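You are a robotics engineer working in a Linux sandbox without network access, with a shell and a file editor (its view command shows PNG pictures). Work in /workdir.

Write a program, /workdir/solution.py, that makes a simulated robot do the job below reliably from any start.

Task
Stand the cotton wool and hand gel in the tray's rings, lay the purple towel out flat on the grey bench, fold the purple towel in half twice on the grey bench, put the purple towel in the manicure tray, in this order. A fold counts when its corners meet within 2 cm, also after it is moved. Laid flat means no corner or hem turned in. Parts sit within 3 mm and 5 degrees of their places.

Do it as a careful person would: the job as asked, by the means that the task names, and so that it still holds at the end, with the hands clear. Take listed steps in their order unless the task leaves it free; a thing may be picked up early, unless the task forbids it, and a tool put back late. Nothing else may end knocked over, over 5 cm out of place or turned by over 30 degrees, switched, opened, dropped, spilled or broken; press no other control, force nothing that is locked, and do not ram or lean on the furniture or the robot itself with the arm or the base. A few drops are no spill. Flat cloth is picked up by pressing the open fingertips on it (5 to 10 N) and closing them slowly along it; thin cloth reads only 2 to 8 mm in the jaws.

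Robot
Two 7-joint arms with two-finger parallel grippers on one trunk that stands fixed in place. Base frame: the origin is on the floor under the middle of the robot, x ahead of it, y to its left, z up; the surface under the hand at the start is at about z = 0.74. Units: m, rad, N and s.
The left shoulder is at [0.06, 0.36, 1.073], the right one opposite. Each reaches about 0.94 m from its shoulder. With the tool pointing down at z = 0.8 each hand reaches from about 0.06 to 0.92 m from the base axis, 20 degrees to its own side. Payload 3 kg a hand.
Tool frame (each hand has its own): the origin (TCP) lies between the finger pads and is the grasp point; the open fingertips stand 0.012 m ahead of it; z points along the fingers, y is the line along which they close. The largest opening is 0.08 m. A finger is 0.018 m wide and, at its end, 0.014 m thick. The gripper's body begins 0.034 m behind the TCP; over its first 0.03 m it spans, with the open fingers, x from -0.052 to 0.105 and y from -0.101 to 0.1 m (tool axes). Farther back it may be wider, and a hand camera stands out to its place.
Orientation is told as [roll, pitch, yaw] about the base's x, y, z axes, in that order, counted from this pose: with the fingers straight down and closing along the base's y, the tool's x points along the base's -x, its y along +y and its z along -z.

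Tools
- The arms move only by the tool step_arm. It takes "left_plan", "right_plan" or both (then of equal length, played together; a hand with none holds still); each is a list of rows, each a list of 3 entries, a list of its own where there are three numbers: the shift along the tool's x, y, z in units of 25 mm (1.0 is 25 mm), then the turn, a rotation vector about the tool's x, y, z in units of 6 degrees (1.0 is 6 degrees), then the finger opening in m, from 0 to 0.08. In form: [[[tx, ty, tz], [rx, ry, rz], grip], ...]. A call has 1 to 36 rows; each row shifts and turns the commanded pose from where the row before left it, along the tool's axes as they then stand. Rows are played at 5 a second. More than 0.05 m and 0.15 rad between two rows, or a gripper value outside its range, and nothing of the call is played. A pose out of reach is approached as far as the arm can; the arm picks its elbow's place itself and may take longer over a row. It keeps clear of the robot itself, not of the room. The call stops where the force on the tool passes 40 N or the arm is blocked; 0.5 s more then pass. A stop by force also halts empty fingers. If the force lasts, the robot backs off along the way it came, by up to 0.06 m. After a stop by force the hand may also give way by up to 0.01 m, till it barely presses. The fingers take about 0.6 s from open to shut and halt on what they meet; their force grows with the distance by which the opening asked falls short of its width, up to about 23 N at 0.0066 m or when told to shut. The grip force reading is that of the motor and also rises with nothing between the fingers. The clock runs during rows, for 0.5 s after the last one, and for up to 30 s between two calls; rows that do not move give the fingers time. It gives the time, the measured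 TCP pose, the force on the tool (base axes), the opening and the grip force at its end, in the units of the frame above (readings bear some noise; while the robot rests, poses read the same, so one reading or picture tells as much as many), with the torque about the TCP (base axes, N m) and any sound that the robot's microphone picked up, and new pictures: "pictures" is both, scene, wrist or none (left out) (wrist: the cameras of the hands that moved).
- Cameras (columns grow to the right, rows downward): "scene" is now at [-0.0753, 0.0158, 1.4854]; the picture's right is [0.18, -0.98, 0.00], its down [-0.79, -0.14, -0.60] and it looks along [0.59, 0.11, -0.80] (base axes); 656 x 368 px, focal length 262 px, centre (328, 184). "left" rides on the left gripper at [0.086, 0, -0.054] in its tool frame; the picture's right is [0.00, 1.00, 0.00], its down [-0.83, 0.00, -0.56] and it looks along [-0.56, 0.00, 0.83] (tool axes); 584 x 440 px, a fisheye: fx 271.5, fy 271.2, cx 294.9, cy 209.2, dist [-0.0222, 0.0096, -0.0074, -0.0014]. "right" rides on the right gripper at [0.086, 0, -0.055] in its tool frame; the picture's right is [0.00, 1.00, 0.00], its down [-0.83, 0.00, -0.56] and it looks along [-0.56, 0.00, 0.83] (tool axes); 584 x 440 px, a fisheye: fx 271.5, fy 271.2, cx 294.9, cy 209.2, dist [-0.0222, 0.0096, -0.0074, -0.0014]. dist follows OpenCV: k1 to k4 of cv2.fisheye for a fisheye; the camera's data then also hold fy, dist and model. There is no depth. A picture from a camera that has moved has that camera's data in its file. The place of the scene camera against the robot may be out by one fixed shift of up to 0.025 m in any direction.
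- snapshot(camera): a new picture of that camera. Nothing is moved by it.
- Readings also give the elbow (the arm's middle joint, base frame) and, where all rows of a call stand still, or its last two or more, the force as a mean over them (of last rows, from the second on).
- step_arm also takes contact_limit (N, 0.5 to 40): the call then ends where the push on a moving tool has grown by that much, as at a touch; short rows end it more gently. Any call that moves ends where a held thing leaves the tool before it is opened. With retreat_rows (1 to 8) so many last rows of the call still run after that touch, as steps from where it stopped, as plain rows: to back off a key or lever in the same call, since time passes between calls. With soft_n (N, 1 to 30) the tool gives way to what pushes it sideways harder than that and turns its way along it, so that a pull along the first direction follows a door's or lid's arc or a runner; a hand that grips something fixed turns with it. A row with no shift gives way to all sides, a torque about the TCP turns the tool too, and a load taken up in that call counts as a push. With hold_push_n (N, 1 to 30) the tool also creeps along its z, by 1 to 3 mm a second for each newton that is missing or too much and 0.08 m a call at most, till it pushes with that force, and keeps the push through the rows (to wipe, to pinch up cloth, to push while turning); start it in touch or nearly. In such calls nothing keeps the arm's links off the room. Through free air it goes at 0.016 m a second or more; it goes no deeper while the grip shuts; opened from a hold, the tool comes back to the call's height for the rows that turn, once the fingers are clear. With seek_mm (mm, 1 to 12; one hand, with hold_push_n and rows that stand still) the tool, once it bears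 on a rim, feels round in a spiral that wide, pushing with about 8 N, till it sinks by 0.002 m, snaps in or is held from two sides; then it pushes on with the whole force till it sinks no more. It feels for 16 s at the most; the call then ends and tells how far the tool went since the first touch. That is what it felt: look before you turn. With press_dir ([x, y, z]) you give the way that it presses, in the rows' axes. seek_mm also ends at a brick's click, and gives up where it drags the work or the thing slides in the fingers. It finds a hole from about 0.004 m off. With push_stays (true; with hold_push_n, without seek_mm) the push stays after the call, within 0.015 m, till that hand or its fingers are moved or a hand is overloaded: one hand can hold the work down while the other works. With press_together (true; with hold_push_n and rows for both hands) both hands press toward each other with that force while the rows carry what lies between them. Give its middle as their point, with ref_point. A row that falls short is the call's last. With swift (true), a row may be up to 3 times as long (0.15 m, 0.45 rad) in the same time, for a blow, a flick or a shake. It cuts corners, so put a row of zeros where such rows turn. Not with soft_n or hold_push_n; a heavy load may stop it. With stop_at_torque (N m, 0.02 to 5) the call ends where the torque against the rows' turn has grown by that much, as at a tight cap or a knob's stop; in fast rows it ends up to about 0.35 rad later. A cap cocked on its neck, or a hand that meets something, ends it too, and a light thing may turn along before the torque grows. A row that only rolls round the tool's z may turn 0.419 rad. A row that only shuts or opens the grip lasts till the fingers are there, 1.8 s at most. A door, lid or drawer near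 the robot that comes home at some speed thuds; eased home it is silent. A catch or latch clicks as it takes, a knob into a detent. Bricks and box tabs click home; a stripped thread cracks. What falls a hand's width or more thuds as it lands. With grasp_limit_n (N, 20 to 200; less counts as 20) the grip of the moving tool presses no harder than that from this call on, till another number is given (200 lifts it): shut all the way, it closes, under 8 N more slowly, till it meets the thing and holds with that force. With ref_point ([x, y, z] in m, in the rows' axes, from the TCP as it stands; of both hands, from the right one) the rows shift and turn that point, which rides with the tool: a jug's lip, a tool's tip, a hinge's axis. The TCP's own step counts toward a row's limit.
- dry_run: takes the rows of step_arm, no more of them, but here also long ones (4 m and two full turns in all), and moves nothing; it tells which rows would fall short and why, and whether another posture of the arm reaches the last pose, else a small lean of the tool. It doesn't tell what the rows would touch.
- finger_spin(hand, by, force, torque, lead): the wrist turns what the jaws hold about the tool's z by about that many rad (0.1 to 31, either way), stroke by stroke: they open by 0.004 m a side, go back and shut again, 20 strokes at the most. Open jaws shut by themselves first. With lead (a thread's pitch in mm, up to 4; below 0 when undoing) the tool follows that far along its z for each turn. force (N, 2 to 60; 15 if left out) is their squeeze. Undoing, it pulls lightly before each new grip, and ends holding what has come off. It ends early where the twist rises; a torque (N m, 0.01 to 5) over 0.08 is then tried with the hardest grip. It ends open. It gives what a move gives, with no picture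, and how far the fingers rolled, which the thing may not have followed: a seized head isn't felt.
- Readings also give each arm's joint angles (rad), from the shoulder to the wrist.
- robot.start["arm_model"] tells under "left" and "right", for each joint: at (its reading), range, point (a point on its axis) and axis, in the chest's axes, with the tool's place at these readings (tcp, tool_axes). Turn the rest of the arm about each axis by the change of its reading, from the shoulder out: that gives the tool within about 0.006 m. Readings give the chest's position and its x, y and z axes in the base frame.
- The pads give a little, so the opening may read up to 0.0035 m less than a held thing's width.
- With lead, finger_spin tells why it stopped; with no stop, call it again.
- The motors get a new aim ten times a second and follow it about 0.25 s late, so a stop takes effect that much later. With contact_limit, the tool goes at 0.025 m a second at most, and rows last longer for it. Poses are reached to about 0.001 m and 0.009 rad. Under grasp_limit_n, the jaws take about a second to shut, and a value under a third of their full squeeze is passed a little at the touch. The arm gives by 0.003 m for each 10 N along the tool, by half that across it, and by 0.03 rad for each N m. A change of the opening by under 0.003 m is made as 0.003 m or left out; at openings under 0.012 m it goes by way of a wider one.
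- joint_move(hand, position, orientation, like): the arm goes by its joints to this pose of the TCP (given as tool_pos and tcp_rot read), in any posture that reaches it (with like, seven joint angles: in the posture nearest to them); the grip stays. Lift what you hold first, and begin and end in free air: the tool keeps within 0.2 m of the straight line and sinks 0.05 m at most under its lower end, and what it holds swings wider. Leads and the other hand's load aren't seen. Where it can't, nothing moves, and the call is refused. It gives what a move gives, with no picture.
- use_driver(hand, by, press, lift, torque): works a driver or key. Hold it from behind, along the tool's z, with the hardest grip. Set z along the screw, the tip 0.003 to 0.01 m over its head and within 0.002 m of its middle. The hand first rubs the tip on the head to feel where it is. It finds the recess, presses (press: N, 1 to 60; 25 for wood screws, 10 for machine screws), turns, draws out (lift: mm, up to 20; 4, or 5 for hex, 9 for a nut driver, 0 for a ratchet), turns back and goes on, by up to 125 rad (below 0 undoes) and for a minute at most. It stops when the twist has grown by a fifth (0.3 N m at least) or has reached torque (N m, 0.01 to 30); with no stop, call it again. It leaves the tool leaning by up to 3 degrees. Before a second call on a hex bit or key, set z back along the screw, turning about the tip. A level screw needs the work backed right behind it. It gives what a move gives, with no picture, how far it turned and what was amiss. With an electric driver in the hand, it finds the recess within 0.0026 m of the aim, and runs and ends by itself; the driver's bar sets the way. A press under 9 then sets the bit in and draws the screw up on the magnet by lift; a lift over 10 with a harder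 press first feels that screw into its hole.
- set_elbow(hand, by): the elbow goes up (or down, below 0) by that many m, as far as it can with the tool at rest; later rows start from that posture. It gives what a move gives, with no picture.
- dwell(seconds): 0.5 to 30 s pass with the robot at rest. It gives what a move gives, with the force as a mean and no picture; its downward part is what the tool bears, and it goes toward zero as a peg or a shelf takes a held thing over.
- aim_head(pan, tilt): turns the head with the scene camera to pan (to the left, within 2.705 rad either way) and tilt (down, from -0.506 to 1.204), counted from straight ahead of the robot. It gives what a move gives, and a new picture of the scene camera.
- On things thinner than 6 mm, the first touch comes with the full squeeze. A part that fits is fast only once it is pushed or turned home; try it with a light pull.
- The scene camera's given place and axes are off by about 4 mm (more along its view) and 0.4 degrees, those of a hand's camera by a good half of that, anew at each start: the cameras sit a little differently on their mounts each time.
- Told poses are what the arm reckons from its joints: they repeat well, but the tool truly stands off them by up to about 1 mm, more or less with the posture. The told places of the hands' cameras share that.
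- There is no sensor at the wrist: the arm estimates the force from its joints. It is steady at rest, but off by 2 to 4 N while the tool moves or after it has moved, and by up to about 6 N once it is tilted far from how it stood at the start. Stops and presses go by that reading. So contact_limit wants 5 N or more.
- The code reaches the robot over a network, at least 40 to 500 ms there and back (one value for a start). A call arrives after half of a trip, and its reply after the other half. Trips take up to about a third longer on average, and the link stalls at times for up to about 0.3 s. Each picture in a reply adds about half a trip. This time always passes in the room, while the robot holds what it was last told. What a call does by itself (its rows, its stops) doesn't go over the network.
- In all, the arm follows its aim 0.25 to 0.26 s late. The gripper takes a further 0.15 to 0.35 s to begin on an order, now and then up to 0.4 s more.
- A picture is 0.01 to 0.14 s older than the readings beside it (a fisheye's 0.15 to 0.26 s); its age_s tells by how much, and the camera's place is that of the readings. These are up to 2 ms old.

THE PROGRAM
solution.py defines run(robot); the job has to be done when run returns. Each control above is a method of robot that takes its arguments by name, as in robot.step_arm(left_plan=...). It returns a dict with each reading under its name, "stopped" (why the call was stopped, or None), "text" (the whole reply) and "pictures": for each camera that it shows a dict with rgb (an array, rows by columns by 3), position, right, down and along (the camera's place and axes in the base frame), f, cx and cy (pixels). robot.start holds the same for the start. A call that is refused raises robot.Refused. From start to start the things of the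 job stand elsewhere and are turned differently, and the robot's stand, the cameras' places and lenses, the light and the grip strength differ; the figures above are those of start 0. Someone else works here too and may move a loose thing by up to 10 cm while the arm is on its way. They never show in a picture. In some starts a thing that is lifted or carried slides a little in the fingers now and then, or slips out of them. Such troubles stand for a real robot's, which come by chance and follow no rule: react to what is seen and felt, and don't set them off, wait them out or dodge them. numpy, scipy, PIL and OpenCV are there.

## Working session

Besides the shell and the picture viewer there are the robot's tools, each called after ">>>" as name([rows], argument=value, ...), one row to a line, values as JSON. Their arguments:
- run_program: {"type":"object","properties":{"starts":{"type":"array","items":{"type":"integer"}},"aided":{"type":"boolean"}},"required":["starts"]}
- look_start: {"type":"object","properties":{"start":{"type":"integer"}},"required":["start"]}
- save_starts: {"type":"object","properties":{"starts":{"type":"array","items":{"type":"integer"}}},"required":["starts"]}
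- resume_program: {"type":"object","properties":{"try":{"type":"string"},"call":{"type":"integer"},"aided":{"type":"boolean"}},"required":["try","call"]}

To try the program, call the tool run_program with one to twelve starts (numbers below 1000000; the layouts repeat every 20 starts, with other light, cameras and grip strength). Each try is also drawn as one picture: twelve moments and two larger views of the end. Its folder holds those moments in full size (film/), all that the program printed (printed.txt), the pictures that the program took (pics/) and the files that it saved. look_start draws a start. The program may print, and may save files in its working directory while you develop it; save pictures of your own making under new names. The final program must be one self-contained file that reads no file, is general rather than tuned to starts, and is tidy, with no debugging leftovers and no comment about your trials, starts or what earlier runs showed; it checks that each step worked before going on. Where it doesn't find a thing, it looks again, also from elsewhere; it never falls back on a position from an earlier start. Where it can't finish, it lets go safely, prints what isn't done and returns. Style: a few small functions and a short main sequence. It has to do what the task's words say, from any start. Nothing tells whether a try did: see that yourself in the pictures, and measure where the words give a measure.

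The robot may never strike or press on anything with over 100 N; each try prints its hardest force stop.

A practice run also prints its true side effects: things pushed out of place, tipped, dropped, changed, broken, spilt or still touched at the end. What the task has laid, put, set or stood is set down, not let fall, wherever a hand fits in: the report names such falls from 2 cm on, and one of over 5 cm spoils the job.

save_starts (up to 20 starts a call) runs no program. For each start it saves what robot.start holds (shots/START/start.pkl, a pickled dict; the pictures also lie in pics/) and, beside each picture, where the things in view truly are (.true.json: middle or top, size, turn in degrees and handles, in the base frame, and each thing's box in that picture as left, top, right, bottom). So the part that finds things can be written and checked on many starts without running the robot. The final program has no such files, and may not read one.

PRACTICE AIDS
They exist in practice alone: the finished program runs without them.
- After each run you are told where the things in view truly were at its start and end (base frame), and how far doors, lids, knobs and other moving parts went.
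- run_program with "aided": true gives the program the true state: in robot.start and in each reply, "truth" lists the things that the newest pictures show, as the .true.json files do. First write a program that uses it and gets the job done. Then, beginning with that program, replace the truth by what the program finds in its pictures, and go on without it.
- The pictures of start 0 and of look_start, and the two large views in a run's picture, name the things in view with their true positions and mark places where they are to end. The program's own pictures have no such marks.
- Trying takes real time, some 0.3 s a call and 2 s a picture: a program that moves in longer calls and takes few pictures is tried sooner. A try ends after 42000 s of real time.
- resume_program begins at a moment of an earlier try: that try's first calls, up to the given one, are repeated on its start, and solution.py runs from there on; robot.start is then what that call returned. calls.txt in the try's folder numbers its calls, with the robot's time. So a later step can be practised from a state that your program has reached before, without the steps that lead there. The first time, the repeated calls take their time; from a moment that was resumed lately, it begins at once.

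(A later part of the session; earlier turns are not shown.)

>>> run_program(starts=[160,162,163,164,165,166,168,169,171,174,177,179], aided=true)

```text
start 160: the program ran to its end; ended at 199 s after 84 calls; force stops 0; side effects: none; picture: runs/025_start160/film.png
truly, at the start (base frame, m): manicure tray middle [0.489, 0.246, 0.75], turned -5.0 degrees; cotton wool jar middle [0.528, 0.495, 0.774], turned -118.0 degrees; hand gel bottle middle [0.429, 0.487, 0.784], turned -101.0 degrees; purple towel middle [0.497, -0.038, 0.761], its own corners [[0.565, -0.018, 0.743], [0.523, 0.059, 0.743], [0.428, 0.069, 0.744], [0.375, -0.159, 0.754]], 31% lying open; grey bench top [0.647, -0.31, 0.74], turned 90.0 degrees; manicure tray top [0.532, 0.242, 0.744], turned 175.0 degrees; yellow powder jar middle [0.611, -0.39, 0.761], turned -90.0 degrees; black powder jar middle [0.546, -0.39, 0.761], turned -90.0 degrees; green lacquer bottle middle [0.676, -0.39, 0.774], turned -90.0 degrees; red lacquer bottle middle [0.741, -0.39, 0.774], turned -90.0 degrees; beige powder jar middle [0.611, -0.455, 0.761], turned -90.0 degrees; purple powder jar middle [0.546, -0.455, 0.761], turned -90.0 degrees; orange lacquer bottle middle [0.676, -0.455, 0.774], turned -90.0 degrees; blue lacquer bottle middle [0.741, -0.455, 0.774], turned -90.0 degrees
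truly, at the end (base frame, m): manicure tray middle [0.489, 0.246, 0.75], turned -5.0 degrees; cotton wool jar middle [0.394, 0.314, 0.778], turned -118.0 degrees; hand gel bottle middle [0.385, 0.195, 0.788], turned -102.0 degrees; purple towel middle [0.536, 0.265, 0.756], its own corners [[0.589, 0.151, 0.758], [0.595, 0.165, 0.765], [0.59, 0.154, 0.747], [0.592, 0.155, 0.754]], 26% lying open; grey bench top [0.647, -0.31, 0.74], turned 90.0 degrees; manicure tray top [0.532, 0.242, 0.744], turned 175.0 degrees; purple powder jar middle [0.546, -0.455, 0.761], turned -90.0 degrees; black powder jar middle [0.546, -0.39, 0.761], turned -90.0 degrees; beige powder jar middle [0.611, -0.455, 0.761], turned -90.0 degrees; stepped side middle [0.639, -0.519, 0.801], turned -90.0 degrees; yellow powder jar middle [0.611, -0.39, 0.761], turned -90.0 degrees; stepped side middle [0.639, -0.571, 0.801], turned -90.0 degrees; slotted block middle [0.639, -0.545, 0.748], turned -90.0 degrees; orange lacquer bottle middle [0.676, -0.455, 0.774], turned -90.0 degrees; silver glitter pot middle [0.551, -0.665, 0.753], turned -90.0 degrees; green lacquer bottle middle [0.676, -0.39, 0.774], turned -90.0 degrees

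start 162: the program ran to its end; ended at 360 s after 132 calls; force stops 0; side effects: none; picture: runs/025_start162/film.png
truly, at the start (base frame, m): manicure tray middle [0.559, 0.149, 0.75], turned -6.0 degrees; cotton wool jar middle [0.524, 0.376, 0.774], turned -89.0 degrees; hand gel bottle middle [0.403, 0.398, 0.784], turned -96.0 degrees; purple towel middle [0.475, -0.217, 0.762], its own corners [[0.537, -0.193, 0.743], [0.488, -0.113, 0.743], [0.378, -0.127, 0.752], [0.401, -0.388, 0.753]], 33% lying open; grey bench top [0.647, -0.41, 0.74], turned 90.0 degrees; manicure tray top [0.602, 0.144, 0.744], turned 174.0 degrees; black powder jar middle [0.546, -0.49, 0.761], turned -90.0 degrees; yellow powder jar middle [0.611, -0.49, 0.761], turned -90.0 degrees; green lacquer bottle middle [0.676, -0.49, 0.774], turned -90.0 degrees; purple powder jar middle [0.546, -0.555, 0.761], turned -90.0 degrees; beige powder jar middle [0.611, -0.555, 0.761], turned -90.0 degrees; red lacquer bottle middle [0.741, -0.49, 0.774], turned -90.0 degrees; orange lacquer bottle middle [0.676, -0.555, 0.774], turned -90.0 degrees; stepped side middle [0.639, -0.619, 0.801], turned -90.0 degrees; blue lacquer bottle middle [0.741, -0.555, 0.774], turned -90.0 degrees; slotted block middle [0.639, -0.645, 0.748], turned -90.0 degrees
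truly, at the end (base frame, m): manicure tray middle [0.559, 0.149, 0.75], turned -6.0 degrees; cotton wool jar middle [0.466, 0.22, 0.778], turned -90.0 degrees; hand gel bottle middle [0.453, 0.101, 0.788], turned -95.0 degrees; purple towel middle [0.558, -0.144, 0.752], its own corners [[0.603, -0.267, 0.751], [0.611, -0.257, 0.759], [0.604, -0.249, 0.743], [0.603, -0.25, 0.749]], 26% lying open; grey bench top [0.647, -0.41, 0.74], turned 90.0 degrees; manicure tray top [0.602, 0.144, 0.744], turned 174.0 degrees; black powder jar middle [0.546, -0.49, 0.761], turned -90.0 degrees; purple powder jar middle [0.546, -0.555, 0.761], turned -90.0 degrees; yellow powder jar middle [0.611, -0.49, 0.761], turned -90.0 degrees; beige powder jar middle [0.611, -0.555, 0.761], turned -90.0 degrees; green lacquer bottle middle [0.676, -0.49, 0.774], turned -90.0 degrees; stepped side middle [0.639, -0.619, 0.801], turned -90.0 degrees; orange lacquer bottle middle [0.676, -0.555, 0.774], turned -90.0 degrees; stepped side middle [0.639, -0.671, 0.801], turned -90.0 degrees; slotted block middle [0.639, -0.645, 0.748], turned -90.0 degrees; red lacquer bottle middle [0.741, -0.49, 0.774], turned -90.0 degrees
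Not done: put the towel in the tray (the towel could not be drawn into the tray)

start 163: the program ran to its end; ended at 180 s after 76 calls; force stops 0; side effects: none; picture: runs/025_start163/film.png
truly, at the start (base frame, m): manicure tray middle [0.504, 0.308, 0.75], turned -96.0 degrees; cotton wool jar middle [0.5, 0.557, 0.774], turned -74.0 degrees; hand gel bottle middle [0.411, 0.505, 0.784], turned -104.0 degrees; purple towel middle [0.499, -0.025, 0.761], its own corners [[0.56, 0.004, 0.743], [0.517, 0.081, 0.743], [0.413, 0.075, 0.745], [0.415, -0.188, 0.753]], 33% lying open; grey bench top [0.647, -0.26, 0.74], turned 90.0 degrees; manicure tray top [0.5, 0.265, 0.744], turned 84.0 degrees; black powder jar middle [0.546, -0.34, 0.761], turned -90.0 degrees; yellow powder jar middle [0.611, -0.34, 0.761], turned -90.0 degrees; green lacquer bottle middle [0.676, -0.34, 0.774], turned -90.0 degrees; purple powder jar middle [0.546, -0.405, 0.761], turned -90.0 degrees
truly, at the end (base frame, m): manicure tray middle [0.504, 0.308, 0.75], turned -96.0 degrees; cotton wool jar middle [0.573, 0.4, 0.778], turned -73.0 degrees; hand gel bottle middle [0.454, 0.413, 0.788], turned -105.0 degrees; purple towel middle [0.473, 0.269, 0.761], its own corners [[0.583, 0.321, 0.751], [0.572, 0.334, 0.766], [0.566, 0.324, 0.747], [0.567, 0.324, 0.753]], 23% lying open; grey bench top [0.647, -0.26, 0.74], turned 90.0 degrees; manicure tray top [0.5, 0.265, 0.744], turned 84.0 degrees; purple powder jar middle [0.546, -0.405, 0.761], turned -90.0 degrees; stepped side middle [0.639, -0.469, 0.801], turned -90.0 degrees; stepped side middle [0.639, -0.521, 0.801], turned -90.0 degrees; beige powder jar middle [0.611, -0.405, 0.761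], turned -90.0 degrees; black powder jar middle [0.546, -0.34, 0.761], turned -90.0 degrees; silver glitter pot middle [0.551, -0.615, 0.753], turned -90.0 degrees; slotted block middle [0.639, -0.495, 0.748], turned -90.0 degrees; yellow powder jar middle [0.611, -0.34, 0.761], turned -90.0 degrees; orange lacquer bottle middle [0.676, -0.405, 0.774], turned -90.0 degrees; gold glitter pot middle [0.551, -0.685, 0.753], turned -90.0 degrees

start 164: the program ran to its end; ended at 387 s after 135 calls; force stops 0; side effects: none; picture: runs/025_start164/film.png
truly, at the start (base frame, m): manicure tray middle [0.477, 0.251, 0.75], turned -93.0 degrees; cotton wool jar middle [0.539, 0.506, 0.774], turned -76.0 degrees; hand gel bottle middle [0.425, 0.469, 0.784], turned -102.0 degrees; purple towel middle [0.506, -0.052, 0.761], its own corners [[0.56, -0.017, 0.743], [0.492, 0.046, 0.743], [0.395, 0.027, 0.748], [0.457, -0.232, 0.75]], 33% lying open; grey bench top [0.647, -0.31, 0.74], turned 90.0 degrees; manicure tray top [0.475, 0.208, 0.744], turned 87.0 degrees; yellow powder jar middle [0.611, -0.39, 0.761], turned -90.0 degrees; green lacquer bottle middle [0.676, -0.39, 0.774], turned -90.0 degrees; black powder jar middle [0.546, -0.39, 0.761], turned -90.0 degrees; red lacquer bottle middle [0.741, -0.39, 0.774], turned -90.0 degrees; beige powder jar middle [0.611, -0.455, 0.761], turned -90.0 degrees; orange lacquer bottle middle [0.676, -0.455, 0.774], turned -90.0 degrees; purple powder jar middle [0.546, -0.455, 0.761], turned -90.0 degrees; blue lacquer bottle middle [0.741, -0.455, 0.774], turned -90.0 degrees; stepped side middle [0.639, -0.519, 0.801], turned -90.0 degrees
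truly, at the end (base frame, m): manicure tray middle [0.477, 0.251, 0.75], turned -93.0 degrees; cotton wool jar middle [0.541, 0.349, 0.778], turned -75.0 degrees; hand gel bottle middle [0.421, 0.354, 0.788], turned -103.0 degrees; purple towel middle [0.462, 0.207, 0.759], its own corners [[0.57, 0.261, 0.756], [0.56, 0.259, 0.765], [0.577, 0.256, 0.747], [0.556, 0.258, 0.753]], 23% lying open; grey bench top [0.647, -0.31, 0.74], turned 90.0 degrees; manicure tray top [0.474, 0.208, 0.744], turned 87.0 degrees; purple powder jar middle [0.546, -0.455, 0.761], turned -90.0 degrees; black powder jar middle [0.546, -0.39, 0.761], turned -90.0 degrees; beige powder jar middle [0.611, -0.455, 0.761], turned -90.0 degrees; stepped side middle [0.639, -0.519, 0.801], turned -90.0 degrees; yellow powder jar middle [0.611, -0.39, 0.761], turned -90.0 degrees; stepped side middle [0.639, -0.571, 0.801], turned -90.0 degrees; slotted block middle [0.639, -0.545, 0.748], turned -90.0 degrees; orange lacquer bottle middle [0.676, -0.455, 0.774], turned -90.0 degrees; silver glitter pot middle [0.551, -0.665, 0.753], turned -90.0 degrees; green lacquer bottle middle [0.676, -0.39, 0.774], turned -90.0 degrees

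start 165: the program ran to its end; ended at 150 s after 50 calls; force stops 0; side effects: none; picture: runs/025_start165/film.png
truly, at the start (base frame, m): manicure tray middle [0.454, 0.253, 0.75], turned -174.0 degrees; cotton wool jar middle [0.509, 0.51, 0.774], turned -90.0 degrees; hand gel bottle middle [0.419, 0.483, 0.784], turned -100.0 degrees; purple towel middle [0.456, -0.128, 0.76], its own corners [[0.514, -0.091, 0.743], [0.459, -0.02, 0.743], [0.356, -0.043, 0.744], [0.396, -0.303, 0.752]], 34% lying open; grey bench top [0.647, -0.31, 0.74], turned 90.0 degrees; manicure tray top [0.41, 0.248, 0.744], turned 6.0 degrees; yellow powder jar middle [0.611, -0.39, 0.761], turned -90.0 degrees; black powder jar middle [0.546, -0.39, 0.761], turned -90.0 degrees; green lacquer bottle middle [0.676, -0.39, 0.774], turned -90.0 degrees; red lacquer bottle middle [0.741, -0.39, 0.774], turned -90.0 degrees; beige powder jar middle [0.611, -0.455, 0.761], turned -90.0 degrees; purple powder jar middle [0.546, -0.455, 0.761], turned -90.0 degrees; orange lacquer bottle middle [0.676, -0.455, 0.774], turned -90.0 degrees; blue lacquer bottle middle [0.741, -0.455, 0.774], turned -90.0 degrees
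truly, at the end (base frame, m): manicure tray middle [0.454, 0.253, 0.75], turned -174.0 degrees; cotton wool jar middle [0.441, 0.536, 0.766], turned -163.0 degrees; hand gel bottle middle [0.418, 0.482, 0.784], turned -100.0 degrees; purple towel middle [0.456, -0.128, 0.76], its own corners [[0.514, -0.091, 0.743], [0.459, -0.02, 0.743], [0.356, -0.043, 0.744], [0.396, -0.303, 0.752]], 34% lying open; grey bench top [0.647, -0.31, 0.74], turned 90.0 degrees; manicure tray top [0.41, 0.248, 0.744], turned 6.0 degrees; purple powder jar middle [0.546, -0.455, 0.761], turned -90.0 degrees; black powder jar middle [0.546, -0.39, 0.761], turned -90.0 degrees; beige powder jar middle [0.611, -0.455, 0.761], turned -90.0 degrees; stepped side middle [0.639, -0.519, 0.801], turned -90.0 degrees; yellow powder jar middle [0.611, -0.39, 0.761], turned -90.0 degrees; stepped side middle [0.639, -0.571, 0.801], turned -90.0 degrees; slotted block middle [0.639, -0.545, 0.748], turned -90.0 degrees; orange lacquer bottle middle [0.676, -0.455, 0.774], turned -90.0 degrees; silver glitter pot middle [0.551, -0.665, 0.753], turned -90.0 degrees; green lacquer bottle middle [0.676, -0.39, 0.774], turned -90.0 degrees
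Not done: stand the cotton wool in its ring; stand the hand gel in its ring; lay out and fold the towel; put the towel in the tray (the cotton wool is not to be found upright, or its ring not at all)

start 166: the program ran to its end; ended at 370 s after 146 calls; force stops 0; side effects: none; picture: runs/025_start166/film.png
truly, at the start (base frame, m): manicure tray middle [0.557, 0.162, 0.75], turned -89.0 degrees; cotton wool jar middle [0.534, 0.401, 0.774], turned -88.0 degrees; hand gel bottle middle [0.409, 0.373, 0.784], turned -86.0 degrees; purple towel middle [0.527, -0.268, 0.761], its own corners [[0.584, -0.23, 0.743], [0.516, -0.168, 0.743], [0.412, -0.191, 0.761], [0.474, -0.444, 0.753]], 33% lying open; grey bench top [0.647, -0.41, 0.74], turned 90.0 degrees; manicure tray top [0.557, 0.119, 0.744], turned 91.0 degrees; black powder jar middle [0.546, -0.49, 0.761], turned -90.0 degrees; yellow powder jar middle [0.611, -0.49, 0.761], turned -90.0 degrees; purple powder jar middle [0.546, -0.555, 0.761], turned -90.0 degrees; green lacquer bottle middle [0.676, -0.49, 0.774], turned -90.0 degrees; beige powder jar middle [0.611, -0.555, 0.761], turned -90.0 degrees; orange lacquer bottle middle [0.676, -0.555, 0.774], turned -90.0 degrees; red lacquer bottle middle [0.741, -0.49, 0.774], turned -90.0 degrees
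truly, at the end (base frame, m): manicure tray middle [0.557, 0.162, 0.75], turned -89.0 degrees; cotton wool jar middle [0.614, 0.264, 0.778], turned -88.0 degrees; hand gel bottle middle [0.495, 0.261, 0.788], turned -86.0 degrees; purple towel middle [0.872, 0.123, 0.753], its own corners [[0.991, 0.181, 0.743], [0.984, 0.183, 0.76], [0.965, 0.183, 0.743], [0.971, 0.18, 0.747]], 26% lying open; grey bench top [0.647, -0.41, 0.74], turned 90.0 degrees; manicure tray top [0.557, 0.119, 0.744], turned 91.0 degrees; black powder jar middle [0.546, -0.49, 0.761], turned -90.0 degrees; purple powder jar middle [0.546, -0.555, 0.761], turned -90.0 degrees; yellow powder jar middle [0.611, -0.49, 0.761], turned -90.0 degrees; beige powder jar middle [0.611, -0.555, 0.761], turned -90.0 degrees; green lacquer bottle middle [0.676, -0.49, 0.774], turned -90.0 degrees; stepped side middle [0.639, -0.619, 0.801], turned -90.0 degrees; orange lacquer bottle middle [0.676, -0.555, 0.774], turned -90.0 degrees; stepped side middle [0.639, -0.671, 0.801], turned -90.0 degrees; slotted block middle [0.639, -0.645, 0.748], turned -90.0 degrees; red lacquer bottle middle [0.741, -0.49, 0.774], turned -90.0 degrees
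Not done: put the towel in the tray (the towel could not be drawn into the tray)

start 168: the program ran to its end; ended at 337 s after 146 calls; force stops 0; side effects: none; picture: runs/025_start168/film.png
truly, at the start (base frame, m): manicure tray middle [0.497, 0.242, 0.75], turned -81.0 degrees; cotton wool jar middle [0.497, 0.507, 0.774], turned -90.0 degrees; hand gel bottle middle [0.431, 0.454, 0.784], turned -81.0 degrees; purple towel middle [0.455, -0.073, 0.763], its own corners [[0.521, -0.055, 0.743], [0.478, 0.027, 0.743], [0.355, 0.022, 0.745], [0.354, -0.227, 0.753]], 34% lying open; grey bench top [0.647, -0.31, 0.74], turned 90.0 degrees; manicure tray top [0.504, 0.199, 0.744], turned 99.0 degrees; green lacquer bottle middle [0.676, -0.39, 0.774], turned -90.0 degrees; red lacquer bottle middle [0.741, -0.39, 0.774], turned -90.0 degrees; yellow powder jar middle [0.611, -0.39, 0.761], turned -90.0 degrees; black powder jar middle [0.546, -0.39, 0.761], turned -90.0 degrees; orange lacquer bottle middle [0.676, -0.455, 0.774], turned -90.0 degrees; blue lacquer bottle middle [0.741, -0.455, 0.774], turned -90.0 degrees; beige powder jar middle [0.611, -0.455, 0.761], turned -90.0 degrees; purple powder jar middle [0.546, -0.455, 0.761], turned -90.0 degrees; stepped side middle [0.639, -0.519, 0.801], turned -90.0 degrees; rack nut middle [0.771, -0.52, 0.746], turned -90.0 degrees
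truly, at the end (base frame, m): manicure tray middle [0.497, 0.242, 0.75], turned -81.0 degrees; cotton wool jar middle [0.541, 0.351, 0.778], turned -91.0 degrees; hand gel bottle middle [0.422, 0.332, 0.788], turned -81.0 degrees; purple towel middle [0.801, 0.243, 0.752], its own corners [[0.91, 0.315, 0.746], [0.902, 0.319, 0.76], [0.89, 0.314, 0.743], [0.894, 0.312, 0.748]], 27% lying open; grey bench top [0.647, -0.31, 0.74], turned 90.0 degrees; manicure tray top [0.504, 0.199, 0.744], turned 99.0 degrees; purple powder jar middle [0.546, -0.455, 0.761], turned -90.0 degrees; black powder jar middle [0.546, -0.39, 0.761], turned -90.0 degrees; beige powder jar middle [0.611, -0.455, 0.761], turned -90.0 degrees; stepped side middle [0.639, -0.519, 0.801], turned -90.0 degrees; yellow powder jar middle [0.611, -0.39, 0.761], turned -90.0 degrees; stepped side middle [0.639, -0.571, 0.801], turned -90.0 degrees; slotted block middle [0.639, -0.545, 0.748], turned -90.0 degrees; orange lacquer bottle middle [0.676, -0.455, 0.774], turned -90.0 degrees; silver glitter pot middle [0.551, -0.665, 0.753], turned -90.0 degrees; green lacquer bottle middle [0.676, -0.39, 0.774], turned -90.0 degrees
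Not done: put the towel in the tray (the towel could not be drawn into the tray)

start 169: the program ran to its end; ended at 180 s after 75 calls; force stops 0; side effects: none; picture: runs/025_start169/film.png
truly, at the start (base frame, m): manicure tray middle [0.438, 0.243, 0.75], turned -93.0 degrees; cotton wool jar middle [0.508, 0.446, 0.774], turned -94.0 degrees; hand gel bottle middle [0.418, 0.471, 0.784], turned -61.0 degrees; purple towel middle [0.476, -0.068, 0.761], its own corners [[0.529, -0.029, 0.743], [0.46, 0.031, 0.743], [0.362, 0.008, 0.746], [0.431, -0.247, 0.751]], 33% lying open; grey bench top [0.647, -0.31, 0.74], turned 90.0 degrees; manicure tray top [0.436, 0.199, 0.744], turned 87.0 degrees; yellow powder jar middle [0.611, -0.39, 0.761], turned -90.0 degrees; green lacquer bottle middle [0.676, -0.39, 0.774], turned -90.0 degrees; black powder jar middle [0.546, -0.39, 0.761], turned -90.0 degrees; red lacquer bottle middle [0.741, -0.39, 0.774], turned -90.0 degrees; beige powder jar middle [0.611, -0.455, 0.761], turned -90.0 degrees; orange lacquer bottle middle [0.676, -0.455, 0.774], turned -90.0 degrees; purple powder jar middle [0.546, -0.455, 0.761], turned -90.0 degrees; blue lacquer bottle middle [0.741, -0.455, 0.774], turned -90.0 degrees
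truly, at the end (base frame, m): manicure tray middle [0.438, 0.243, 0.75], turned -93.0 degrees; cotton wool jar middle [0.503, 0.34, 0.778], turned -94.0 degrees; hand gel bottle middle [0.384, 0.346, 0.788], turned -61.0 degrees; purple towel middle [0.411, 0.2, 0.757], its own corners [[0.526, 0.25, 0.76], [0.512, 0.255, 0.766], [0.523, 0.254, 0.747], [0.523, 0.248, 0.754]], 26% lying open; grey bench top [0.647, -0.31, 0.74], turned 90.0 degrees; manicure tray top [0.436, 0.199, 0.744], turned 87.0 degrees; purple powder jar middle [0.546, -0.455, 0.761], turned -90.0 degrees; black powder jar middle [0.546, -0.39, 0.761], turned -90.0 degrees; beige powder jar middle [0.611, -0.455, 0.761], turned -90.0 degrees; stepped side middle [0.639, -0.519, 0.801], turned -90.0 degrees; yellow powder jar middle [0.611, -0.39, 0.761], turned -90.0 degrees; stepped side middle [0.639, -0.571, 0.801], turned -90.0 degrees; slotted block middle [0.639, -0.545, 0.748], turned -90.0 degrees; orange lacquer bottle middle [0.676, -0.455, 0.774], turned -90.0 degrees; silver glitter pot middle [0.551, -0.665, 0.753], turned -90.0 degrees; green lacquer bottle middle [0.676, -0.39, 0.774], turned -90.0 degrees

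start 171: the program ran to its end; ended at 244 s after 101 calls; force stops 0; side effects: none; picture: runs/025_start171/film.png
truly, at the start (base frame, m): manicure tray middle [0.438, 0.243, 0.75], turned -88.0 degrees; cotton wool jar middle [0.527, 0.471, 0.774], turned -106.0 degrees; hand gel bottle middle [0.409, 0.493, 0.784], turned -85.0 degrees; purple towel middle [0.459, -0.07, 0.764], its own corners [[0.51, -0.03, 0.743], [0.436, 0.026, 0.743], [0.338, -0.01, 0.744], [0.409, -0.241, 0.754]], 32% lying open; grey bench top [0.647, -0.31, 0.74], turned 90.0 degrees; manicure tray top [0.439, 0.2, 0.744], turned 92.0 degrees; yellow powder jar middle [0.611, -0.39, 0.761], turned -90.0 degrees; green lacquer bottle middle [0.676, -0.39, 0.774], turned -90.0 degrees; black powder jar middle [0.546, -0.39, 0.761], turned -90.0 degrees; red lacquer bottle middle [0.741, -0.39, 0.774], turned -90.0 degrees; beige powder jar middle [0.611, -0.455, 0.761], turned -90.0 degrees; orange lacquer bottle middle [0.676, -0.455, 0.774], turned -90.0 degrees; purple powder jar middle [0.546, -0.455, 0.761], turned -90.0 degrees; blue lacquer bottle middle [0.741, -0.455, 0.774], turned -90.0 degrees; stepped side middle [0.639, -0.519, 0.801], turned -90.0 degrees; stepped side middle [0.639, -0.571, 0.801], turned -90.0 degrees
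truly, at the end (base frame, m): manicure tray middle [0.438, 0.243, 0.75], turned -88.0 degrees; cotton wool jar middle [0.494, 0.344, 0.778], turned -106.0 degrees; hand gel bottle middle [0.374, 0.34, 0.788], turned -84.0 degrees; purple towel middle [0.417, 0.199, 0.759], its own corners [[0.518, 0.265, 0.757], [0.502, 0.273, 0.766], [0.512, 0.272, 0.747], [0.511, 0.27, 0.757]], 24% lying open; grey bench top [0.647, -0.31, 0.74], turned 90.0 degrees; manicure tray top [0.439, 0.2, 0.744], turned 92.0 degrees; purple powder jar middle [0.546, -0.455, 0.761], turned -90.0 degrees; black powder jar middle [0.546, -0.39, 0.761], turned -90.0 degrees; beige powder jar middle [0.611, -0.455, 0.761], turned -90.0 degrees; stepped side middle [0.639, -0.519, 0.801], turned -90.0 degrees; yellow powder jar middle [0.611, -0.39, 0.761], turned -90.0 degrees; stepped side middle [0.639, -0.571, 0.801], turned -90.0 degrees; slotted block middle [0.639, -0.545, 0.748], turned -90.0 degrees; orange lacquer bottle middle [0.676, -0.455, 0.774], turned -90.0 degrees; silver glitter pot middle [0.551, -0.665, 0.753], turned -90.0 degrees; green lacquer bottle middle [0.676, -0.39, 0.774], turned -90.0 degrees

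start 174: the program ran to its end; ended at 298 s after 135 calls; force stops 0; side effects: none; picture: runs/025_start174/film.png
truly, at the start (base frame, m): manicure tray middle [0.492, 0.364, 0.75], turned -87.0 degrees; cotton wool jar middle [0.521, 0.597, 0.774], turned -116.0 degrees; hand gel bottle middle [0.422, 0.596, 0.784], turned -74.0 degrees; purple towel middle [0.518, 0.023, 0.762], its own corners [[0.58, 0.05, 0.743], [0.525, 0.125, 0.743], [0.426, 0.116, 0.744], [0.433, -0.142, 0.753]], 35% lying open; grey bench top [0.647, -0.21, 0.74], turned 90.0 degrees; manicure tray top [0.494, 0.321, 0.744], turned 93.0 degrees; yellow powder jar middle [0.611, -0.29, 0.761], turned -90.0 degrees; green lacquer bottle middle [0.676, -0.29, 0.774], turned -90.0 degrees; black powder jar middle [0.546, -0.29, 0.761], turned -90.0 degrees; red lacquer bottle middle [0.741, -0.29, 0.774], turned -90.0 degrees; beige powder jar middle [0.611, -0.355, 0.761], turned -90.0 degrees; orange lacquer bottle middle [0.676, -0.355, 0.774], turned -90.0 degrees; purple powder jar middle [0.546, -0.355, 0.761], turned -90.0 degrees
truly, at the end (base frame, m): manicure tray middle [0.492, 0.364, 0.75], turned -87.0 degrees; cotton wool jar middle [0.544, 0.468, 0.778], turned -116.0 degrees; hand gel bottle middle [0.425, 0.461, 0.788], turned -74.0 degrees; purple towel middle [0.803, 0.337, 0.753], its own corners [[0.923, 0.4, 0.751], [0.908, 0.397, 0.758], [0.892, 0.408, 0.743], [0.902, 0.395, 0.748]], 26% lying open; grey bench top [0.647, -0.21, 0.74], turned 90.0 degrees; manicure tray top [0.494, 0.321, 0.744], turned 93.0 degrees; silver glitter pot middle [0.551, -0.565, 0.753], turned -90.0 degrees; purple powder jar middle [0.546, -0.355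, 0.761], turned -90.0 degrees; stepped side middle [0.639, -0.471, 0.801], turned -90.0 degrees; stepped side middle [0.639, -0.419, 0.801], turned -90.0 degrees; beige powder jar middle [0.611, -0.355, 0.761], turned -90.0 degrees; slotted block middle [0.639, -0.445, 0.748], turned -90.0 degrees; gold glitter pot middle [0.551, -0.635, 0.753], turned -90.0 degrees; black powder jar middle [0.546, -0.29, 0.761], turned -90.0 degrees; orange lacquer bottle middle [0.676, -0.355, 0.774], turned -90.0 degrees; yellow powder jar middle [0.611, -0.29, 0.761], turned -90.0 degrees
Not done: put the towel in the tray (the towel could not be drawn into the tray)

start 177: the program ran to its end; ended at 321 s after 119 calls; force stops 0; side effects: none; picture: runs/025_start177/film.png
truly, at the start (base frame, m): manicure tray middle [0.476, 0.2, 0.75], turned 90.0 degrees; cotton wool jar middle [0.506, 0.421, 0.774], turned -83.0 degrees; hand gel bottle middle [0.409, 0.426, 0.784], turned -74.0 degrees; purple towel middle [0.472, -0.139, 0.763], its own corners [[0.535, -0.122, 0.743], [0.491, -0.036, 0.743], [0.377, -0.043, 0.744], [0.372, -0.295, 0.753]], 34% lying open; grey bench top [0.647, -0.36, 0.74], turned 90.0 degrees; manicure tray top [0.477, 0.244, 0.744], turned -90.0 degrees; green lacquer bottle middle [0.676, -0.44, 0.774], turned -90.0 degrees; yellow powder jar middle [0.611, -0.44, 0.761], turned -90.0 degrees; red lacquer bottle middle [0.741, -0.44, 0.774], turned -90.0 degrees; black powder jar middle [0.546, -0.44, 0.761], turned -90.0 degrees; orange lacquer bottle middle [0.676, -0.505, 0.774], turned -90.0 degrees; beige powder jar middle [0.611, -0.505, 0.761], turned -90.0 degrees; blue lacquer bottle middle [0.741,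 -0.505, 0.774], turned -90.0 degrees; purple powder jar middle [0.546, -0.505, 0.761], turned -90.0 degrees; stepped side middle [0.639, -0.569, 0.801], turned -90.0 degrees
truly, at the end (base frame, m): manicure tray middle [0.476, 0.201, 0.75], turned 90.0 degrees; cotton wool jar middle [0.416, 0.101, 0.778], turned -86.0 degrees; hand gel bottle middle [0.536, 0.102, 0.788], turned -74.0 degrees; purple towel middle [0.448, 0.248, 0.758], its own corners [[0.559, 0.314, 0.756], [0.545, 0.316, 0.765], [0.541, 0.311, 0.747], [0.542, 0.314, 0.753]], 25% lying open; grey bench top [0.647, -0.36, 0.74], turned 90.0 degrees; manicure tray top [0.477, 0.244, 0.744], turned -90.0 degrees; purple powder jar middle [0.546, -0.505, 0.761], turned -90.0 degrees; black powder jar middle [0.546, -0.44, 0.761], turned -90.0 degrees; beige powder jar middle [0.611, -0.505, 0.761], turned -90.0 degrees; yellow powder jar middle [0.611, -0.44, 0.761], turned -90.0 degrees; stepped side middle [0.639, -0.569, 0.801], turned -90.0 degrees; orange lacquer bottle middle [0.676, -0.505, 0.774], turned -90.0 degrees; green lacquer bottle middle [0.676, -0.44, 0.774], turned -90.0 degrees; stepped side middle [0.639, -0.621, 0.801], turned -90.0 degrees; slotted block middle [0.639, -0.595, 0.748], turned -90.0 degrees; silver glitter pot middle [0.551, -0.715, 0.753], turned -90.0 degrees

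start 179: the program ran to its end; ended at 235 s after 90 calls; force stops 0; side effects: none; picture: runs/025_start179/film.png
truly, at the start (base frame, m): manicure tray middle [0.481, 0.247, 0.75], turned -81.0 degrees; cotton wool jar middle [0.516, 0.472, 0.774], turned -99.0 degrees; hand gel bottle middle [0.404, 0.452, 0.784], turned -84.0 degrees; purple towel middle [0.507, -0.15, 0.762], its own corners [[0.567, -0.121, 0.743], [0.514, -0.049, 0.743], [0.406, -0.062, 0.745], [0.43, -0.32, 0.752]], 35% lying open; grey bench top [0.647, -0.31, 0.74], turned 90.0 degrees; manicure tray top [0.487, 0.204, 0.744], turned 99.0 degrees; green lacquer bottle middle [0.676, -0.39, 0.774], turned -90.0 degrees; yellow powder jar middle [0.611, -0.39, 0.761], turned -90.0 degrees; red lacquer bottle middle [0.741, -0.39, 0.774], turned -90.0 degrees; black powder jar middle [0.546, -0.39, 0.761], turned -90.0 degrees; orange lacquer bottle middle [0.676, -0.455, 0.774], turned -90.0 degrees; beige powder jar middle [0.611, -0.455, 0.761], turned -90.0 degrees; blue lacquer bottle middle [0.741, -0.455, 0.774], turned -90.0 degrees; purple powder jar middle [0.546, -0.455, 0.761], turned -90.0 degrees; stepped side middle [0.639, -0.519, 0.801], turned -90.0 degrees; stepped side middle [0.639, -0.571, 0.801], turned -90.0 degrees
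truly, at the end (base frame, m): manicure tray middle [0.481, 0.247, 0.75], turned -81.0 degrees; cotton wool jar middle [0.525, 0.355, 0.778], turned -100.0 degrees; hand gel bottle middle [0.408, 0.337, 0.788], turned -84.0 degrees; purple towel middle [0.47, 0.199, 0.758], its own corners [[0.563, 0.268, 0.759], [0.551, 0.272, 0.767], [0.579, 0.275, 0.747], [0.56, 0.271, 0.753]], 25% lying open; grey bench top [0.647, -0.31, 0.74], turned 90.0 degrees; manicure tray top [0.487, 0.204, 0.744], turned 99.0 degrees; purple powder jar middle [0.546, -0.455, 0.761], turned -90.0 degrees; black powder jar middle [0.546, -0.39, 0.761], turned -90.0 degrees; beige powder jar middle [0.611, -0.455, 0.761], turned -90.0 degrees; stepped side middle [0.639, -0.519, 0.801], turned -90.0 degrees; yellow powder jar middle [0.611, -0.39, 0.761], turned -90.0 degrees; stepped side middle [0.639, -0.571, 0.801], turned -90.0 degrees; slotted block middle [0.639, -0.545, 0.748], turned -90.0 degrees; orange lacquer bottle middle [0.676, -0.455, 0.774], turned -90.0 degrees; silver glitter pot middle [0.551, -0.665, 0.753], turned -90.0 degrees; green lacquer bottle middle [0.676, -0.39, 0.774], turned -90.0 degrees
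```

```bash
cd /workdir; cat dev/p1_geo.py dev/p2_arms.py
```

```text
"""Stands the cotton wool and the hand gel in the tray's rings, then lays the towel out, folds it twice and stows it.

Places are in the base frame, in metres. Points with two numbers lie in the plane of the bench.
"""
from collections import namedtuple
from contextlib import suppress
from itertools import permutations, takewhile

import cv2
import numpy as np
from scipy.interpolate import interp1d
from scipy.ndimage import gaussian_filter1d, maximum_filter1d
from scipy.optimize import least_squares
from scipy.spatial.transform import Rotation

# The robot
HANDS = ("left", "right")
SHOULDER = {"left": np.array([0.06, 0.36, 1.073]), "right": np.array([0.06, -0.36, 1.073])}
MID_YAW = {"left": np.radians(-50), "right": np.radians(75)}
PARKED = {"left": ([0.48, 0.36, 0.96], -0.6), "right": ([0.48, -0.48, 1.0], 1.2)}
CAMERA = np.array([0.086, 0.0, -0.054])
PAD = np.array([-0.0013, 0.046, 0.0054])
FINGERTIP, OPEN, SHUT = 0.012, 0.08, 0.0
X, Y, UP = np.array([1.0, 0.0]), np.array([0.0, 1.0]), np.array([0.0, 0.0, 1.0])

# The things. A Band is the coloured part of a round thing: its radius and the heights of its ends over the foot.
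Band = namedtuple("Band", "colour radius low high")
Thing = namedtuple("Thing", "name colour height hold band ring ring_place")
JAR = Thing("cotton wool", "gold", 0.068, 0.042,
            Band("shiny gold", 0.026, 0.054, 0.068), Band("thin gold", 0.031, 0.0, 0.014), (-0.101, 0.06))
GEL = Thing("hand gel", "blue", 0.088, 0.059,
            Band("blue", 0.016, 0.0, 0.068), Band("thin gold", 0.022, 0.0, 0.014), (-0.101, -0.06))
BENCH, BENCH_FRONT, TRAY_FLOOR, TRAY_RIM = 0.74, 0.27, 0.744, 0.76
TRAY_SIZE, WELL_SIZE, WELL_PLACE = np.array([0.29, 0.33]), np.array([0.192, 0.32]), (0.043, 0.0)
TOWEL_LENGTH, TOWEL_WIDTH = 0.435, 0.275
CLEAR = 0.86  # with the tool this high, the fingers pass over all that stands on the bench


class Setback(Exception):
    """Something didn't go as meant: let go, look again and try anew."""


# ---------------------------------------------------------------- geometry

def unit(v):
    return np.asarray(v, float) / np.linalg.norm(v)


def left_of(v):
    return np.array([-v[1], v[0]])


def heading(v):
    return np.arctan2(v[1], v[0])


def toward(angle):
    return np.array([np.cos(angle), np.sin(angle)])


def distance(a, b):
    return np.linalg.norm(np.subtract(a[:2], b[:2]))


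def at(p, z):
    return np.array([p[0], p[1], z])


def axes(yaw=0.0, pitch=0.0, roll=0.0):
    """The tool's axes, as columns."""
    return Rotation.from_euler("xyz", [roll, pitch, yaw]).as_matrix() @ np.diag([-1.0, 1.0, -1.0])


def leaned(R, way, angle):
    """The axes R, tipped so that the fingers point by that angle toward way."""
    return Rotation.from_rotvec(np.cross(-UP, at(unit(way[:2]), 0)) * angle).as_matrix() @ R


def jaws_along(way, near_yaw):
    """Fingers down and closing along way: of the two yaws that do so, the one nearer to near_yaw."""
    return axes((heading(way) - near_yaw) % np.pi + near_yaw - np.pi / 2)


def nearer_hand(p):
    return min(HANDS, key=lambda hand: distance(p, SHOULDER[hand]))


def stretch(hand, p, R):
    """How far the wrist is from the shoulder at this pose."""
    out = at(p - SHOULDER[hand], 0)
    out = unit(out - R[:, 2] * (out @ R[:, 2]))
    return np.linalg.norm(p - 0.207 * R[:, 2] - 0.088 * out - SHOULDER[hand])


def reachable(hand, p, R, way=None, least=0.245):
    """The pose at p that leans least from R, to or from way, and leaves the elbow within its range."""
    way = p - SHOULDER[hand] if way is None else way
    options = [leaned(R, way, sign * angle) for angle in np.arange(0, 0.71, 0.025) for sign in (1, -1)]
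    return p, min(options, key=lambda S: max(0, least - stretch(hand, p, S), stretch(hand, p, S) - 0.705))


# ---------------------------------------------------------------- the arms

def split_yaw(hand, R):
    """The yaw of R, within that hand's range, and the lean that is left."""
    yaw = (heading(R[:, 1]) - MID_YAW[hand] + np.pi / 2) % (2 * np.pi) + MID_YAW[hand] - np.pi
    return yaw, Rotation.from_matrix(axes(yaw).T @ R).as_rotvec()


class Arms:
    """The robot with its latest readings. A pose is (place, axes, grip); what is None or left out stays as it was."""

    def __init__(self, robot):
        self.robot, self.now = robot, robot.start
        self.grip = dict.fromkeys(HANDS, OPEN)
        self.grey, self.mount = {}, {}

    def pos(self, hand):
        return np.array(self.now[hand + "_tool_pos"])

    def rot(self, hand):
        return axes(*self.now[hand + "_tcp_rot"][::-1])

    def opening(self, hand):
        return self.now[hand + "_opening"]

    def picture(self, hand):
        """The hand's latest picture. The first one, of mostly bare bench, serves to calibrate its camera."""
        cam = self.now["pictures"][hand]
        if hand not in self.grey:
            self.grey[hand], self.mount[hand] = commonest_tint(cam), mount_error(cam, self.pos(hand), self.rot(hand))
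        return dict(cam, grey=self.grey[hand], position=cam["position"] + self.rot(hand) @ self.mount[hand])

    def rows(self, hand, poses):
        p, R, rows = self.pos(hand), self.rot(hand), []
        for q, S, grip in poses:
            turn = Rotation.from_matrix(R.T @ S).as_rotvec()
            rows.append([(R.T @ (q - p) / 0.025).tolist(), (turn / np.radians(6)).tolist(), float(grip)])
            p, R = q, S
        return rows

    def play(self, paths, **options):
        """Plays a pose a row. Only a call with a contact limit may be stopped; gives whether it was."""
        for i in range(0, max(map(len, paths.values())), 36):
            part = {hand: path[i:i + 36] for hand, path in paths.items()}
            self.now = self.robot.step_arm(**{h + "_plan": self.rows(h, part[h]) for h in part}, **options)
            self.grip.update({hand: path[-1][2] for hand, path in part.items()})
            if self.now["stopped"] and "contact_limit" in options:
                return True
            if self.now["stopped"] or any(np.linalg.norm(self.pos(h) - part[h][-1][0]) > 0.025 for h in part):
                raise Setback(self.now["stopped"] or "a pose is out of reach")
        return False

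    def move(self, goals, speed=0.23, ease=1, rest=0, **options):
        """Takes the hands through their lists of poses, in step, then rests for some rows."""
        marks, grips = {}, {}
        for hand, poses in goals.items():
            way = [(self.pos(hand), self.rot(hand), self.grip[hand])]
            for pose in poses:
                way.append([old if new is None else new for old, new in zip(way[-1], (*pose, None, None))])
            marks[hand] = np.array([np.hstack([p, *split_yaw(hand, R)]) for p, R, _ in way])
            grips[hand] = [grip for _, _, grip in way]
        steps = np.diff(list(marks.values()), axis=1)
        shift, turn = np.linalg.norm(steps[..., :3], axis=2), np.abs(steps[..., 3]) + np.linalg.norm(steps[..., 4:], axis=2)
        ends = np.r_[0, np.cumsum(np.maximum(shift * 5 / speed, turn / 0.135).max(0) + 1e-3)]
        count = int(np.ceil(ends[-1]))
        times = np.cumsum(np.convolve(np.ones(count), np.ones(ease) / ease)) / count * ends[-1]
        times = np.r_[times, [ends[-1]] * rest] - 1e-9
        paths = {hand: [(row[:3], axes(row[3]) @ Rotation.from_rotvec(row[4:]).as_matrix(), grips[hand][leg])
                        for row, leg in zip(interp1d(ends, marks[hand], axis=0)(times), np.searchsorted(ends, times))]
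                 for hand in goals}
        return self.play(paths, **options)

    def travel(self, goals, **options):
        """Takes the hands up, over and down to one pose each. A hand without one is parked."""
        ways = {}
        for hand, (place, yaw) in PARKED.items():
            p, R, *grip = goals.get(hand, (np.array(place), axes(yaw)))
            up, over = (at(q, max(q[2], CLEAR)) for q in (self.pos(hand), p))
            ways[hand] = [reachable(hand, up, self.rot(hand)), (*reachable(hand, over, R), *grip), (p, R)]
        self.move(ways, **options)

    def look(self, hand, eye, yaw=0.0, pitch=0.4):
        """A picture from the hand's camera at eye."""
        R = axes(yaw, pitch)
        self.travel({hand: (*reachable(hand, eye - R @ CAMERA, R), OPEN)}, rest=2, pictures="wrist")
        return self.picture(hand)
```

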